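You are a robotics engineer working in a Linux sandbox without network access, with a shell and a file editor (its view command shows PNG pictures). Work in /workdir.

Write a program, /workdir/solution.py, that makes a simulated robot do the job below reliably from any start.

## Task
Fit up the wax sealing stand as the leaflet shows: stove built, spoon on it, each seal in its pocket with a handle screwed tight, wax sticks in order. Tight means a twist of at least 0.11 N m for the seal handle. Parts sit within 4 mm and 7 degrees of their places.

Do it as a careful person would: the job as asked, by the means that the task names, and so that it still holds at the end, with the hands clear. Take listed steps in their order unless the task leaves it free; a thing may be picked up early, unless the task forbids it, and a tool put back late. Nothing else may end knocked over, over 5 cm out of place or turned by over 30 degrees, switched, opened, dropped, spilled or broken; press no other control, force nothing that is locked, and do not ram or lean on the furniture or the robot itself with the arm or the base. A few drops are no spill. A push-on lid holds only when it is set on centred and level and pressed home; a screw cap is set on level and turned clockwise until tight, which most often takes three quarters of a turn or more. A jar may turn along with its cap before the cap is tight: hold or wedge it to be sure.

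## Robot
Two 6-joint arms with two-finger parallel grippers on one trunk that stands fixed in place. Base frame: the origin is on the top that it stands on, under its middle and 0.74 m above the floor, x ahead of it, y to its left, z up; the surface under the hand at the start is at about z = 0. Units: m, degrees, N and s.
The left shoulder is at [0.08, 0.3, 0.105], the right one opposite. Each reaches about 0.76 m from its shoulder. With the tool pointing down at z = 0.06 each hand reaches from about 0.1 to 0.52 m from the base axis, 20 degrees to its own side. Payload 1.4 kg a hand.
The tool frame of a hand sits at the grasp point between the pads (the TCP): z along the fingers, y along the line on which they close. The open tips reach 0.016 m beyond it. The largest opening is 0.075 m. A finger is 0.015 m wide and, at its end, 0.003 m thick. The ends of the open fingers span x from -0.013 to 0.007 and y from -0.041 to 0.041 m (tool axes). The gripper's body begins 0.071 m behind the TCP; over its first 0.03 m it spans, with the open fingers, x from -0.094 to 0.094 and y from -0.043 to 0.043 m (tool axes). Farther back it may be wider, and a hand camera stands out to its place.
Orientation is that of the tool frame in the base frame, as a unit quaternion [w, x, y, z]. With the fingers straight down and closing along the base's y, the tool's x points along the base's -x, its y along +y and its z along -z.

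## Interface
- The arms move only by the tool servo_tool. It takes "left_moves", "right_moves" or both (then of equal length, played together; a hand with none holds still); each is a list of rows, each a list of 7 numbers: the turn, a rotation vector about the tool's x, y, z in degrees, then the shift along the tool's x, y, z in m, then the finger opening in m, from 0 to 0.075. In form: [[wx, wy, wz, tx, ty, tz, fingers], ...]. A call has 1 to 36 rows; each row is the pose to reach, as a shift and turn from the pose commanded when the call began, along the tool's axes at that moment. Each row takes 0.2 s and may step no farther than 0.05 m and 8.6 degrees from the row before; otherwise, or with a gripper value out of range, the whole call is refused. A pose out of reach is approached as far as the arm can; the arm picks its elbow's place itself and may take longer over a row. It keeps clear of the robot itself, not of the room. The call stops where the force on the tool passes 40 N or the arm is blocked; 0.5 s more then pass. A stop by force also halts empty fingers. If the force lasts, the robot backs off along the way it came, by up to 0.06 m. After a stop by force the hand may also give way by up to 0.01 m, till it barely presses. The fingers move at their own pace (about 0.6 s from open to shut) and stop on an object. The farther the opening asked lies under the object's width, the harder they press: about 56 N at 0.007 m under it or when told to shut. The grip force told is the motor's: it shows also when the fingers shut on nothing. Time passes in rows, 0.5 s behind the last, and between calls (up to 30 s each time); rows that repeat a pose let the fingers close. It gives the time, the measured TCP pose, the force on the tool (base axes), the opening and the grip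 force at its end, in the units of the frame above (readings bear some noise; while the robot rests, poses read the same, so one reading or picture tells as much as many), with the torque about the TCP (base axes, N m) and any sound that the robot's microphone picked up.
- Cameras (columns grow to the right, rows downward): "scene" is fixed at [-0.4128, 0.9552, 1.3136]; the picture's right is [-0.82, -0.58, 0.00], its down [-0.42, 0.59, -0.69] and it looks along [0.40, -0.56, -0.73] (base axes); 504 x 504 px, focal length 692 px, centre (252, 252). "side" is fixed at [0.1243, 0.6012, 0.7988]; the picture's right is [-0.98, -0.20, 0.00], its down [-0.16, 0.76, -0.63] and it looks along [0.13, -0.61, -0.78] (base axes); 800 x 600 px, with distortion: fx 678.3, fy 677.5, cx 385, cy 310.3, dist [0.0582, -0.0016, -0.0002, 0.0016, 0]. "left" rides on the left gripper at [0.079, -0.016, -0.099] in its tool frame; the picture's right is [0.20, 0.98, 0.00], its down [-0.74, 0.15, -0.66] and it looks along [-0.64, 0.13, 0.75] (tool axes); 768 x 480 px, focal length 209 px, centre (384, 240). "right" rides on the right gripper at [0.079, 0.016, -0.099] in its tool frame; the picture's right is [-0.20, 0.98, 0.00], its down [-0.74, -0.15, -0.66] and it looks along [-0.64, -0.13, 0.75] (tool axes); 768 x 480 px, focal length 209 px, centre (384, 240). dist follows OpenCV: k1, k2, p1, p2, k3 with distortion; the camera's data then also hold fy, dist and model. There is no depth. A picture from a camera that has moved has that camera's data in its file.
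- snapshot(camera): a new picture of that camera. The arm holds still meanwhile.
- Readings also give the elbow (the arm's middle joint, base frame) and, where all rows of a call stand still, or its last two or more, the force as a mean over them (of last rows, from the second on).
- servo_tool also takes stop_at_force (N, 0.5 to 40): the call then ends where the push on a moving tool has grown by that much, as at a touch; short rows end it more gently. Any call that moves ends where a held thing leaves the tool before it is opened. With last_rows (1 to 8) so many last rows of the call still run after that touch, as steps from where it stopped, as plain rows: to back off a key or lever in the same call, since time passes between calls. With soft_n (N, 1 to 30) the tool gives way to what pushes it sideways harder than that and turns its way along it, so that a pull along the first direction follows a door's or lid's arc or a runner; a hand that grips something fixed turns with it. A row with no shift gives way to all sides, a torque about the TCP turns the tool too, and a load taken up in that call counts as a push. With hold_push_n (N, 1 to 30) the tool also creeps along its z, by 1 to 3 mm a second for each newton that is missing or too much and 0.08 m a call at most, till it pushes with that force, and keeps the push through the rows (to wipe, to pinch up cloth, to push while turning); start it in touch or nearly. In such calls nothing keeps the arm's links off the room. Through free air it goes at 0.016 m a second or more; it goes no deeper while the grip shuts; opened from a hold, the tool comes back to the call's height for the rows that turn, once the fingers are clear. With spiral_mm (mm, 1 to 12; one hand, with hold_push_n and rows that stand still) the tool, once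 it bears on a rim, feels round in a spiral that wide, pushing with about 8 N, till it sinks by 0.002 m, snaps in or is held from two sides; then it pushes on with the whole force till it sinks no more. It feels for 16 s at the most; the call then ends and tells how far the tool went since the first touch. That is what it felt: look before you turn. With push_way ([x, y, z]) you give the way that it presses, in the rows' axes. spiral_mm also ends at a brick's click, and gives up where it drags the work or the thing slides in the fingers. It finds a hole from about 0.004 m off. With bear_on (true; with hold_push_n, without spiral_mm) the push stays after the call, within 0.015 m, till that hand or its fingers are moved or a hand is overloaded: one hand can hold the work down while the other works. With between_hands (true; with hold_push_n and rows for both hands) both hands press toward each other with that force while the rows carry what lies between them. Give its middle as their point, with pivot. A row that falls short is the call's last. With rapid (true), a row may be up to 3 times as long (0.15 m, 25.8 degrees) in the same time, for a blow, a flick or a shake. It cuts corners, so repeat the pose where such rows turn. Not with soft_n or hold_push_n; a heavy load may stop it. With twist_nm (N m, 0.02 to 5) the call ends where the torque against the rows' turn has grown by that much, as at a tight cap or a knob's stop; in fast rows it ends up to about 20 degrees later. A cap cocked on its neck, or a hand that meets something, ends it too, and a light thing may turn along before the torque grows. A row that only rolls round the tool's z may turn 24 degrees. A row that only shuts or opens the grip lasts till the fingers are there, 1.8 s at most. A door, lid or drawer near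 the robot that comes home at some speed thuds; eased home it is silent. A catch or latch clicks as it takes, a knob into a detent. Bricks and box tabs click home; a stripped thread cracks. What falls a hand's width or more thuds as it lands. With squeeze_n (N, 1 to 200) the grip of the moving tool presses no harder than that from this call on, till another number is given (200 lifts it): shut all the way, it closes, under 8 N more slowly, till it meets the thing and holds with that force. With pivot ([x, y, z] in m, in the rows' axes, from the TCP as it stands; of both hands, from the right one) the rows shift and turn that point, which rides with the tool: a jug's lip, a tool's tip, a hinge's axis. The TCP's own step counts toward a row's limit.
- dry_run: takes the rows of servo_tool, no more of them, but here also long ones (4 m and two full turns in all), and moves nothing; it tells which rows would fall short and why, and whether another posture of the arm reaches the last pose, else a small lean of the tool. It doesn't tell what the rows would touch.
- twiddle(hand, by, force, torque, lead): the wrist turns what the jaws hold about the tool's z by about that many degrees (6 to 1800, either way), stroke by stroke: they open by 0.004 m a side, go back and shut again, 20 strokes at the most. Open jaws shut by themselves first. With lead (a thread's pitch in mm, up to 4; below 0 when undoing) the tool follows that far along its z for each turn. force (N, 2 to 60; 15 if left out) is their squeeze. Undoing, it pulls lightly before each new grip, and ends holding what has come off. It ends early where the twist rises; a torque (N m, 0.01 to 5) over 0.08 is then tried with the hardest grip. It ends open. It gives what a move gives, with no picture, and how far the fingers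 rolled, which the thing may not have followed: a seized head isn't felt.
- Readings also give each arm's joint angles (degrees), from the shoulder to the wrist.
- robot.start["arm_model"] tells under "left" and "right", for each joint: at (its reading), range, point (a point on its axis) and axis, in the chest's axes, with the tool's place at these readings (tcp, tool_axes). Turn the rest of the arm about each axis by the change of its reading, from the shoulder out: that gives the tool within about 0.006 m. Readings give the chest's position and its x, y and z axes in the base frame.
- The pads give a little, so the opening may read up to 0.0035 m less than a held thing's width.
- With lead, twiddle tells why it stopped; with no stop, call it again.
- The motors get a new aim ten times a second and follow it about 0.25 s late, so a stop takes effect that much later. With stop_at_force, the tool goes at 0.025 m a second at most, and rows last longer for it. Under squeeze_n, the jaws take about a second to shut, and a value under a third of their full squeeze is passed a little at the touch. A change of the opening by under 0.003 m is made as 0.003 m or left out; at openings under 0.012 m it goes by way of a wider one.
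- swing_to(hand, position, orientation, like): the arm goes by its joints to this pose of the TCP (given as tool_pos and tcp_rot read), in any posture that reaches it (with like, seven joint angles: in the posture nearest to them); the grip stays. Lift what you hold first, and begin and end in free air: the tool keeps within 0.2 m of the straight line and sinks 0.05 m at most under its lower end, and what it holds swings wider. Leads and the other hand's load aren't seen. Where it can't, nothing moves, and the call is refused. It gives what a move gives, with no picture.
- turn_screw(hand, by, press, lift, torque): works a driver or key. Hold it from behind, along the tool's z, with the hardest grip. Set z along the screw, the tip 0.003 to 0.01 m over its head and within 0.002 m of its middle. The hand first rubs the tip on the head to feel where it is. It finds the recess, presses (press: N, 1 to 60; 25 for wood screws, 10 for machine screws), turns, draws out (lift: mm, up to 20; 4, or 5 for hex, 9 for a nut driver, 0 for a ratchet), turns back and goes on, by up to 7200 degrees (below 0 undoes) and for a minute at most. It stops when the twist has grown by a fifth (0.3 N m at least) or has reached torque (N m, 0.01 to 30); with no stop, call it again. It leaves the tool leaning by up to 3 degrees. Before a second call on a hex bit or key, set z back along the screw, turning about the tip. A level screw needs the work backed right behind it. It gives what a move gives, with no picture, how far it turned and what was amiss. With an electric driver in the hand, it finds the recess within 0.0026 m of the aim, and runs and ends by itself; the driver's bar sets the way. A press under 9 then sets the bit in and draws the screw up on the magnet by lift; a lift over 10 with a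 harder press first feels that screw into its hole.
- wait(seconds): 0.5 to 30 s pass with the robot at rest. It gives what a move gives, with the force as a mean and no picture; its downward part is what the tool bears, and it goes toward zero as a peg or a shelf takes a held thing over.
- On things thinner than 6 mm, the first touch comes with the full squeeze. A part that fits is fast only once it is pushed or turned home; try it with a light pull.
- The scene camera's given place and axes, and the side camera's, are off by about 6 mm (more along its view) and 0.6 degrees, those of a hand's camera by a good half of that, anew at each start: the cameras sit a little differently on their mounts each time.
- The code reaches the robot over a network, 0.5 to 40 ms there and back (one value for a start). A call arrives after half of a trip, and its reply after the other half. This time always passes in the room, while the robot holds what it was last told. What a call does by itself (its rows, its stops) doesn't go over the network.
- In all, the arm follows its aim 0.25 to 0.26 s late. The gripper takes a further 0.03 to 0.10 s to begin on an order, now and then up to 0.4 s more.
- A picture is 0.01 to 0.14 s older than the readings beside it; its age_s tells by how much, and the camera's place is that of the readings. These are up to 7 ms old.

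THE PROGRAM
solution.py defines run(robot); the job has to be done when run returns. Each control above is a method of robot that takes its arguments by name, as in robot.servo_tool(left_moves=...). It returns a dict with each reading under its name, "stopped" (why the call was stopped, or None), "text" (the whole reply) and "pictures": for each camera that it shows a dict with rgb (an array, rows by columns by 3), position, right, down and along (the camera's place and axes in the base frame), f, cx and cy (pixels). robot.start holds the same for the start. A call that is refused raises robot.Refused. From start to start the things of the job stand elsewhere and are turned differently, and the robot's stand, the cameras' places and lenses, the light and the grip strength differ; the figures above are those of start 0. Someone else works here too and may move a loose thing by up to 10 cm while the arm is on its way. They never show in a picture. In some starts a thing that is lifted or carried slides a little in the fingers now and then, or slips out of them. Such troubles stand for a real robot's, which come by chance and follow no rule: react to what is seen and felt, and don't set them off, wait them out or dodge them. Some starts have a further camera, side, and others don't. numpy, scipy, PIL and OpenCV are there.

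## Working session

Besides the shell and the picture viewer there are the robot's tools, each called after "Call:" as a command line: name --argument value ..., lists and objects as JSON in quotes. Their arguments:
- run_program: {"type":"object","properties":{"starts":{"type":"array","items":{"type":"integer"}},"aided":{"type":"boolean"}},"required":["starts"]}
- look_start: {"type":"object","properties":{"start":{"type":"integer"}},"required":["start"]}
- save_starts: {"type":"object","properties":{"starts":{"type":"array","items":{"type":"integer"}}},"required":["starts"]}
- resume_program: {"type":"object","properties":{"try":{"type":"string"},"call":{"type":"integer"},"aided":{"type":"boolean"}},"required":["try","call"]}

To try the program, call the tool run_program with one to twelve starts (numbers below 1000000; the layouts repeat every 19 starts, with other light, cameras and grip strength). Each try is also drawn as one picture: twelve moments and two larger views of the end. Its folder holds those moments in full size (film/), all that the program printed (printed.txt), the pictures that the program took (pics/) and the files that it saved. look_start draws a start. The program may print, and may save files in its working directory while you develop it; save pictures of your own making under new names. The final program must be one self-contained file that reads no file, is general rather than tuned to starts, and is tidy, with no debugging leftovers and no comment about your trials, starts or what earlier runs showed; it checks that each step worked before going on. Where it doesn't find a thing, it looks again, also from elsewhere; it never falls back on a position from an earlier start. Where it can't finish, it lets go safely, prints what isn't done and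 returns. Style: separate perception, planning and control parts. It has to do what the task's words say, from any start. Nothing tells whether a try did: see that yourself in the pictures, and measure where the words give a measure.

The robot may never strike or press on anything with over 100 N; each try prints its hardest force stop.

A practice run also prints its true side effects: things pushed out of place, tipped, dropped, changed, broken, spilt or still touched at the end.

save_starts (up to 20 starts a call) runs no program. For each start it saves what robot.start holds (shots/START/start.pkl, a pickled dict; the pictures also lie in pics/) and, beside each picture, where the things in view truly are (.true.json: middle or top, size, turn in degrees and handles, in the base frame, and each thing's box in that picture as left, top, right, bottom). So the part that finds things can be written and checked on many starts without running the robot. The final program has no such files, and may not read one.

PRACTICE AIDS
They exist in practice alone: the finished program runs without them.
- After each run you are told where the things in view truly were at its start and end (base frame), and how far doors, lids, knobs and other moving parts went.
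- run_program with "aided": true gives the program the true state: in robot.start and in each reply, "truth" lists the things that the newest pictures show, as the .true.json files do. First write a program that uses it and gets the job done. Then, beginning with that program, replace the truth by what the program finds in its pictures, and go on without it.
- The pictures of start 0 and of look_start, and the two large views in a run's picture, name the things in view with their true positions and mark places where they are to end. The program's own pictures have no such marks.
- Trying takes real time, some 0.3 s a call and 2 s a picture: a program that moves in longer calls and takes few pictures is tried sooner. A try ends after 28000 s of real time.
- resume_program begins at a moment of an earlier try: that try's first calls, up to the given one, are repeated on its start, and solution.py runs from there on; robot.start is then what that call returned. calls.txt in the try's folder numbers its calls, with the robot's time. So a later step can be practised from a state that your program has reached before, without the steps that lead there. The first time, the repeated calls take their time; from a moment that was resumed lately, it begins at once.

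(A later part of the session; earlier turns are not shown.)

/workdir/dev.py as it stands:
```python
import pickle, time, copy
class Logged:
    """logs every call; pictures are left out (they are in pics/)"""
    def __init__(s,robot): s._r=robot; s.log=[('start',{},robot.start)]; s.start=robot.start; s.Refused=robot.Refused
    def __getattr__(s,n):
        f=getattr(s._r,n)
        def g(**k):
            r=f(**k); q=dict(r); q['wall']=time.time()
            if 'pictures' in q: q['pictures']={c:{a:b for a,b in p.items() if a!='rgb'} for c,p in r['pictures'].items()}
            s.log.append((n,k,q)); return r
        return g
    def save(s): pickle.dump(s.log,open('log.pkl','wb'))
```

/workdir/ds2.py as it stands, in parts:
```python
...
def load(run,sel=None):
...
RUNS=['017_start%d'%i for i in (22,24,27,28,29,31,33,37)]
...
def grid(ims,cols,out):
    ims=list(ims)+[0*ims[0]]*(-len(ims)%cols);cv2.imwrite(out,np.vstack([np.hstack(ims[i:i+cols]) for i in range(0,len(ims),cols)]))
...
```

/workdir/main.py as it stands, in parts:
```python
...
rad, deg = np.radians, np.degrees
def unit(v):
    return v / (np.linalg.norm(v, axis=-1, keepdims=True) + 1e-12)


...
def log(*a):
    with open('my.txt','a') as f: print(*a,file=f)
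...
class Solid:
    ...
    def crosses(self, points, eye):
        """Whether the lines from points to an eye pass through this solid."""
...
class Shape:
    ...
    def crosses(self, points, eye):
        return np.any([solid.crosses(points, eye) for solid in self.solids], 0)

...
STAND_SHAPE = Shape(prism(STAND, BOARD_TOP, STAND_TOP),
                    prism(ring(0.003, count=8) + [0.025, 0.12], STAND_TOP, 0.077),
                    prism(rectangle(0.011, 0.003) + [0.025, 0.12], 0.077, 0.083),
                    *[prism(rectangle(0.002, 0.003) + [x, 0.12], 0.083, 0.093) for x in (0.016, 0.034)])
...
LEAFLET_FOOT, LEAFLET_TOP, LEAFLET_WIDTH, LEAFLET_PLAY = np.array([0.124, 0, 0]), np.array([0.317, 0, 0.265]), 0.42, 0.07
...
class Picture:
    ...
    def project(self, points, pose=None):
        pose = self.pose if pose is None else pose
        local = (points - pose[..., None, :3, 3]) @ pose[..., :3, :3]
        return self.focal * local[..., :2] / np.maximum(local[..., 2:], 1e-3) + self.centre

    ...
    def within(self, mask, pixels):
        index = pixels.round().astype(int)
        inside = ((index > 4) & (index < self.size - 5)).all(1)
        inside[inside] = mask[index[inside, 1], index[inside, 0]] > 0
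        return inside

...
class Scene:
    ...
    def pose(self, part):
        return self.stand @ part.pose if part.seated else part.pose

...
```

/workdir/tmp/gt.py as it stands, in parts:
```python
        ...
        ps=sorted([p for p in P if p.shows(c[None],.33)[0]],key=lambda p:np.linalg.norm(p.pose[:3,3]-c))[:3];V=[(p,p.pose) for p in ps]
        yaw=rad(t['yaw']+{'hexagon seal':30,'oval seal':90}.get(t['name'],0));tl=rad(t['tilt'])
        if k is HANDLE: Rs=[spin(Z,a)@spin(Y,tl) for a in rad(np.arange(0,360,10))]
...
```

View /workdir/tmp/m.png

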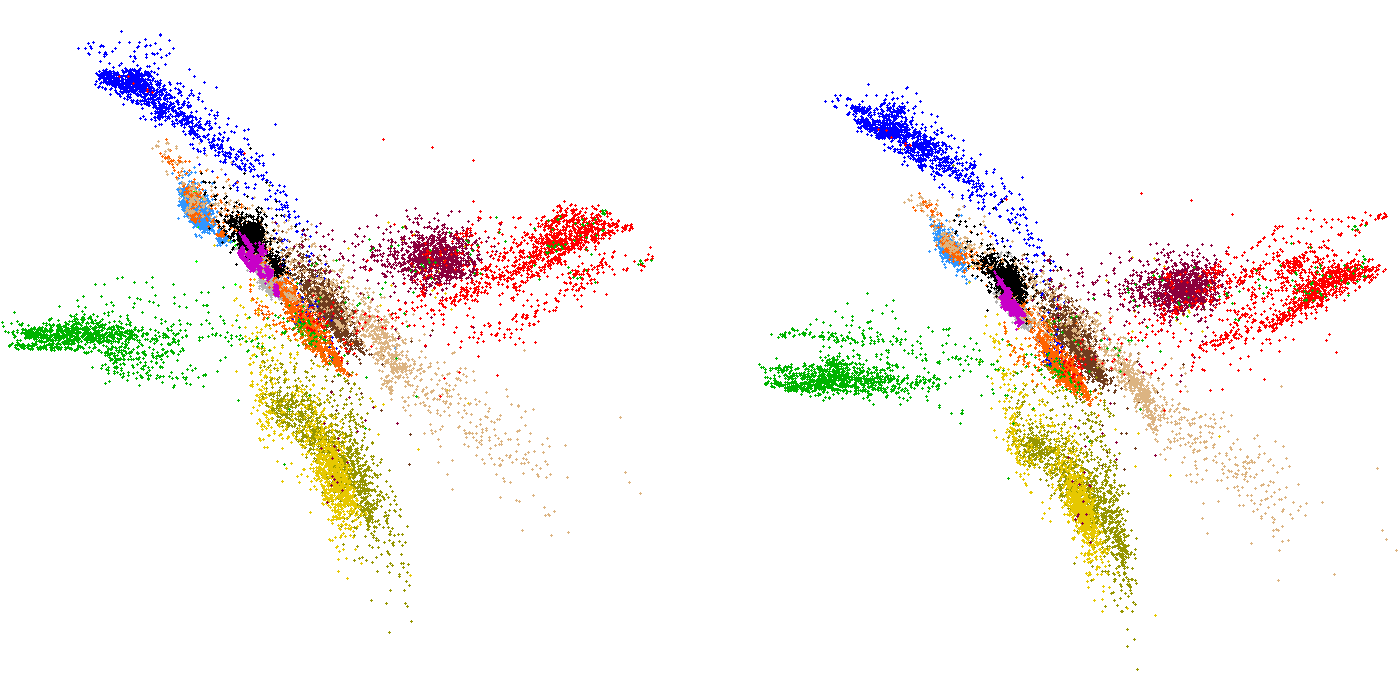

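```bash
cd /workdir; sed -i "s/{'hexagon seal':30,'oval seal':90}/{'hexagon seal':30,'oval seal':90,'melting spoon':180}/" tmp/gt.py xp.py; (./py tmp/gt.py 0 & ./py tmp/gt.py 1; wait) | cut -c1-80
./py tmp/col.py >/dev/null; cat > tmp/col2.py <<'E'
import pickle,numpy as np
np.set_printoptions(precision=2,suppress=True)
S=pickle.load(open('tmp/col.pkl','rb'))
for k,v in S.items():
    L=np.log(v+6);n=L[:,:3]-L[:,3:];f=np.c_[n[:,0]-n[:,1],n[:,2]-n[:,1],n[:,1]]
    print(k,np.median(f,0),(np.percentile(f,84,0)-np.percentile(f,16,0))/2)
E
./py tmp/col2.py
cat > tmp/v2.py <<'E'
from ds2 import *
ims=[]
for r in RUNS[:4]:
    P,T=load(r);P=[p for p in P if p.located]
    ys,ss=np.meshgrid(np.arange(.33,-.33,-.001),np.linspace(1.05,-.05,160));W=LEAFLET_FOOT+ss[...,None]*(LEAFLET_TOP-LEAFLET_FOOT)+ys[...,None]*Y
    sc=[(p.within(p.free,p.project(W.reshape(-1,3)))&((W.reshape(-1,3)-p.pose[:3,3])@p.pose[:3,2]>.02)).mean() for p in P]
    for i in np.argsort(sc)[::-1][[0,3]]:
        p=P[i];u=p.project(W.reshape(-1,3)).reshape(160,-1,2).astype(np.float32);ims.append(cv2.remap(p.rgb,u,None,cv2.INTER_LINEAR).astype(np.uint8)[...,::-1])
grid(ims,2,'tmp/m.png')
E
./py tmp/v2.py
```

```text
017_start22 tea  0.58 stov 0.52 stov 0.52 stov 0.44 stov 0.70 melt 0.78 squa 0.6
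017_start24 tea  0.52 stov 0.50 stov 0.56 stov 0.55 stov 0.75 melt 0.74 squa 0.7
017_start27 tea  0.57 stov 0.49 stov 0.53 stov 0.51 stov 0.68 melt 0.65 squa 0.7
017_start28 tea  0.40 stov 0.52 stov 0.54 stov 0.56 stov 0.80 melt 0.75 squa 0.6
017_start29 tea  0.63 stov 0.53 stov 0.53 stov 0.42 stov 0.76 melt 0.53 squa 0.7
017_start31 tea  0.73 stov 0.56 stov 0.56 stov 0.60 stov 0.77 melt 0.75 squa 0.6
017_start33 tea  0.67 stov 0.59 stov 0.58 stov 0.46 stov 0.76 melt 0.71 squa 0.6
017_start37 tea  0.58 stov 0.55 stov 0.56 stov 0.47 stov 0.86 melt 0.60 squa 0.7
ref [0. 0. 0.] [0. 0. 0.]
board [-0.    0.   -0.03] [0.02 0.02 0.21]
table [ 0.24 -0.2   0.42] [0.03 0.04 0.23]
stand [ 0.49 -0.37 -0.66] [0.06 0.09 0.35]
brass_leg [ 0.5  -0.87 -0.39] [0.13 0.22 0.21]
blue [-0.15  0.43 -0.51] [0.19 0.14 0.23]
brass [ 0.5  -0.96 -0.15] [0.12 0.2  0.36]
copper [ 0.78 -0.59 -0.65] [0.23 0.19 0.63]
beech [ 0.45 -0.48  0.1 ] [0.06 0.07 0.3 ]
black [ 0.22 -0.11 -0.67] [0.03 0.03 0.36]
maroon [ 0.89 -0.15 -0.79] [0.1  0.05 0.2 ]
white [ 0.24 -0.22  0.5 ] [0.02 0.03 0.16]
red [ 1.34 -0.14 -0.98] [0.25 0.11 0.31]
green [-0.4  -0.49 -0.51] [0.26 0.09 0.22]
```

View /workdir/tmp/m.png

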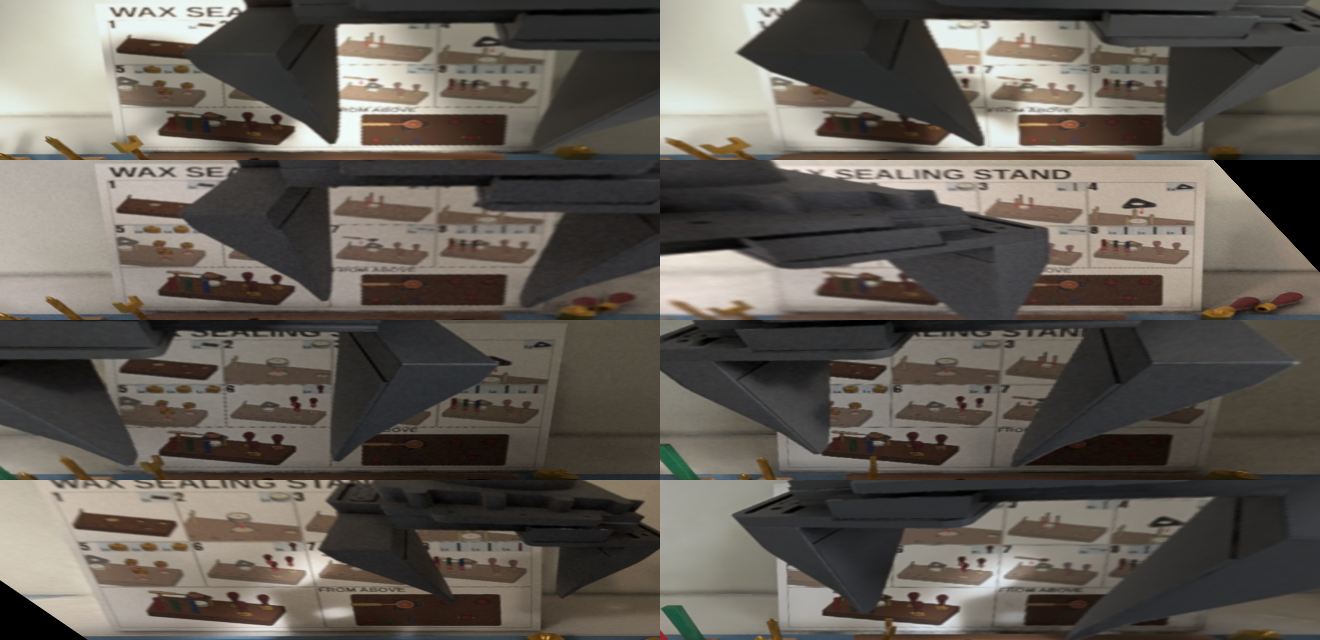

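```bash
cd /workdir; cat > tmp/v2.py <<'E'
from ds2 import *
from scipy.optimize import minimize
import warnings;warnings.simplefilter('ignore')
ims=[]
for r in RUNS+['015']:
    P,T=load(r,range(30));P=[p for p in P if p.located]
    def views(x0,ang,ys,ss):
        W=x0*X+ss[...,None]*np.array([np.cos(ang),0,np.sin(ang)])+ys[...,None]*Y;out=[];w=W.reshape(-1,3)
        for p in P:
            ok=(p.within(p.free,p.project(w))&((w-p.pose[:3,3])@p.pose[:3,2]>.02)&(unit(w-p.pose[:3,3])@[np.sin(ang),0,-np.cos(ang)]>.35));ok[ok]=~STAND_SHAPE.solids[0].crosses(w[ok],p.pose[:3,3]) if ok.any() else []
            v=cv2.remap(p.brightness,p.project(w).reshape(*ys.shape,2).astype(np.float32),None,cv2.INTER_LINEAR);ok=ok.reshape(ys.shape)
            m=ok.astype(np.float32);v=v-cv2.GaussianBlur(v*m,(0,0),8)/(cv2.GaussianBlur(m,(0,0),8)+1e-6);out.append(np.where(ok,v,np.nan))
        return np.array(out)
    g=np.meshgrid(np.arange(.19,-.19,-.004),np.arange(.3,.02,-.004))
    def cost(z):
        V=views(z[0]/1e3,rad(z[1]),*g);n=np.isfinite(V).sum(0);s=np.nansum(V,0);q=np.nansum(V**2,0)
        return -((s**2-q).sum())/((n-1).clip(0)*q).sum()
    b=min([(cost([x,a]),x,a) for x in (115,125,135,145) for a in (50,55,60,65)]);o=minimize(cost,b[1:],method='Nelder-Mead',options=dict(maxfev=40,initial_simplex=np.array(b[1:])+[[0,0],[3,0],[0,2]]));print(r,o.x,o.fun,flush=True)
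    V=views(o.x[0]/1e3,rad(o.x[1]),*np.meshgrid(np.arange(.33,-.33,-.0015),np.arange(.36,-.02,-.0015)));ims.append(np.clip(128+300*np.nan_to_num(np.nanmedian(V,0)),0,255).astype(np.uint8))
grid(ims,3,'tmp/m.png')
E
./py tmp/v2.py
```

```text
017_start22 [120.   59.9] -0.8516312490533444
017_start24 [120.2  60.1] -0.9094342132835148
017_start27 [119.9  59.9] -0.9282076709733673
017_start28 [120.4  60. ] -0.8472912948051723
017_start29 [120.   59.8] -0.8866413641418555
017_start31 [120.3  60. ] -0.9104899139536345
017_start33 [119.9  60. ] -0.8713601212211757
017_start37 [120.5  60. ] -0.8746638490706916
015 [125.5  60.2] -0.8914419280027044
```

View /workdir/tmp/m.png

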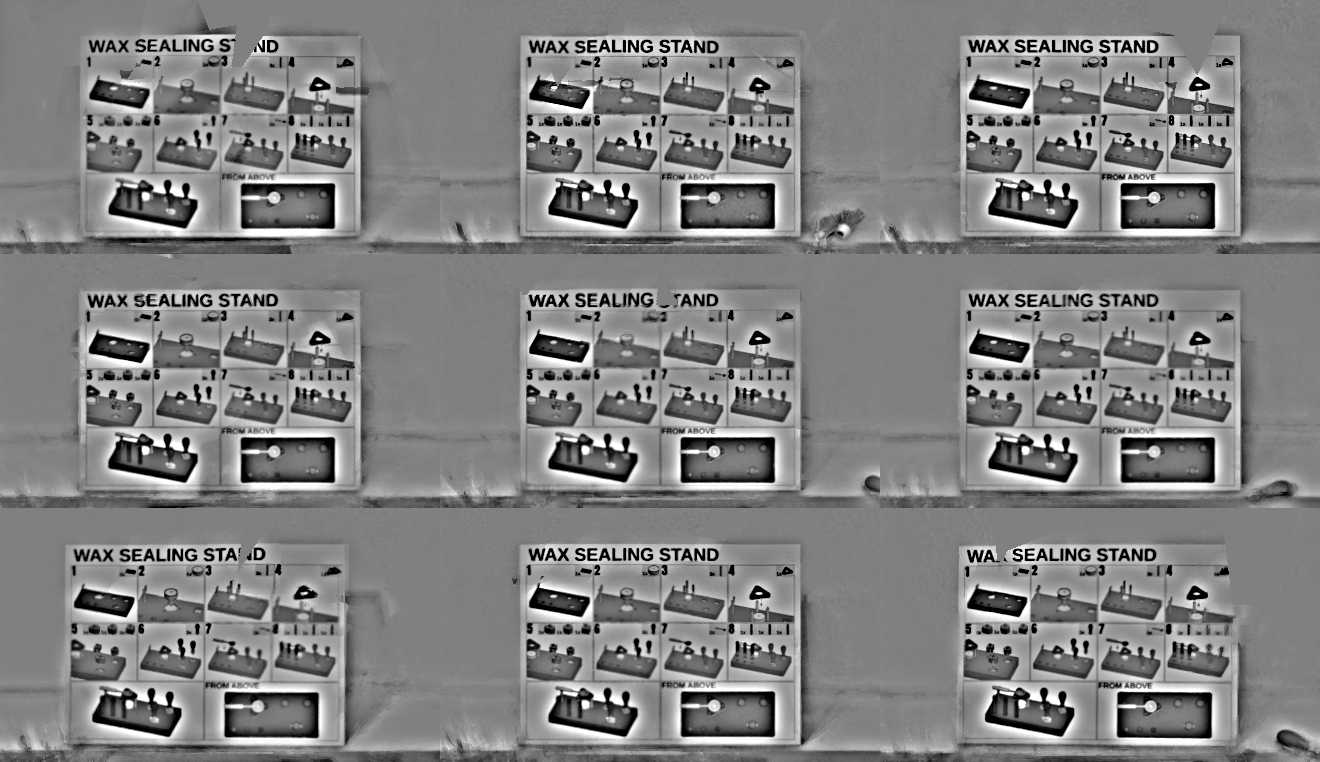

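```bash
cd /workdir && wc -l src/* && cat build.sh py
```

```text
  134 src/00_head.py
    5 src/01_dev.py
   73 src/05_solid.py
  241 src/10_things.py
  260 src/20_picture.py
   55 src/30_fit.py
   49 src/35_scene.py
  160 src/40_kin.py
  217 src/45_plan.py
  181 src/60_arm.py
  202 src/70_skills.py
   60 src/80_job.py
 1637 total
#!/bin/sh
cd /workdir; cat src/[0-9]*.py > main.py
#!/bin/sh
OMP_NUM_THREADS=1 PYTHONPATH=/workdir:/workdir/tmp:$PYTHONPATH exec python "$@"
```

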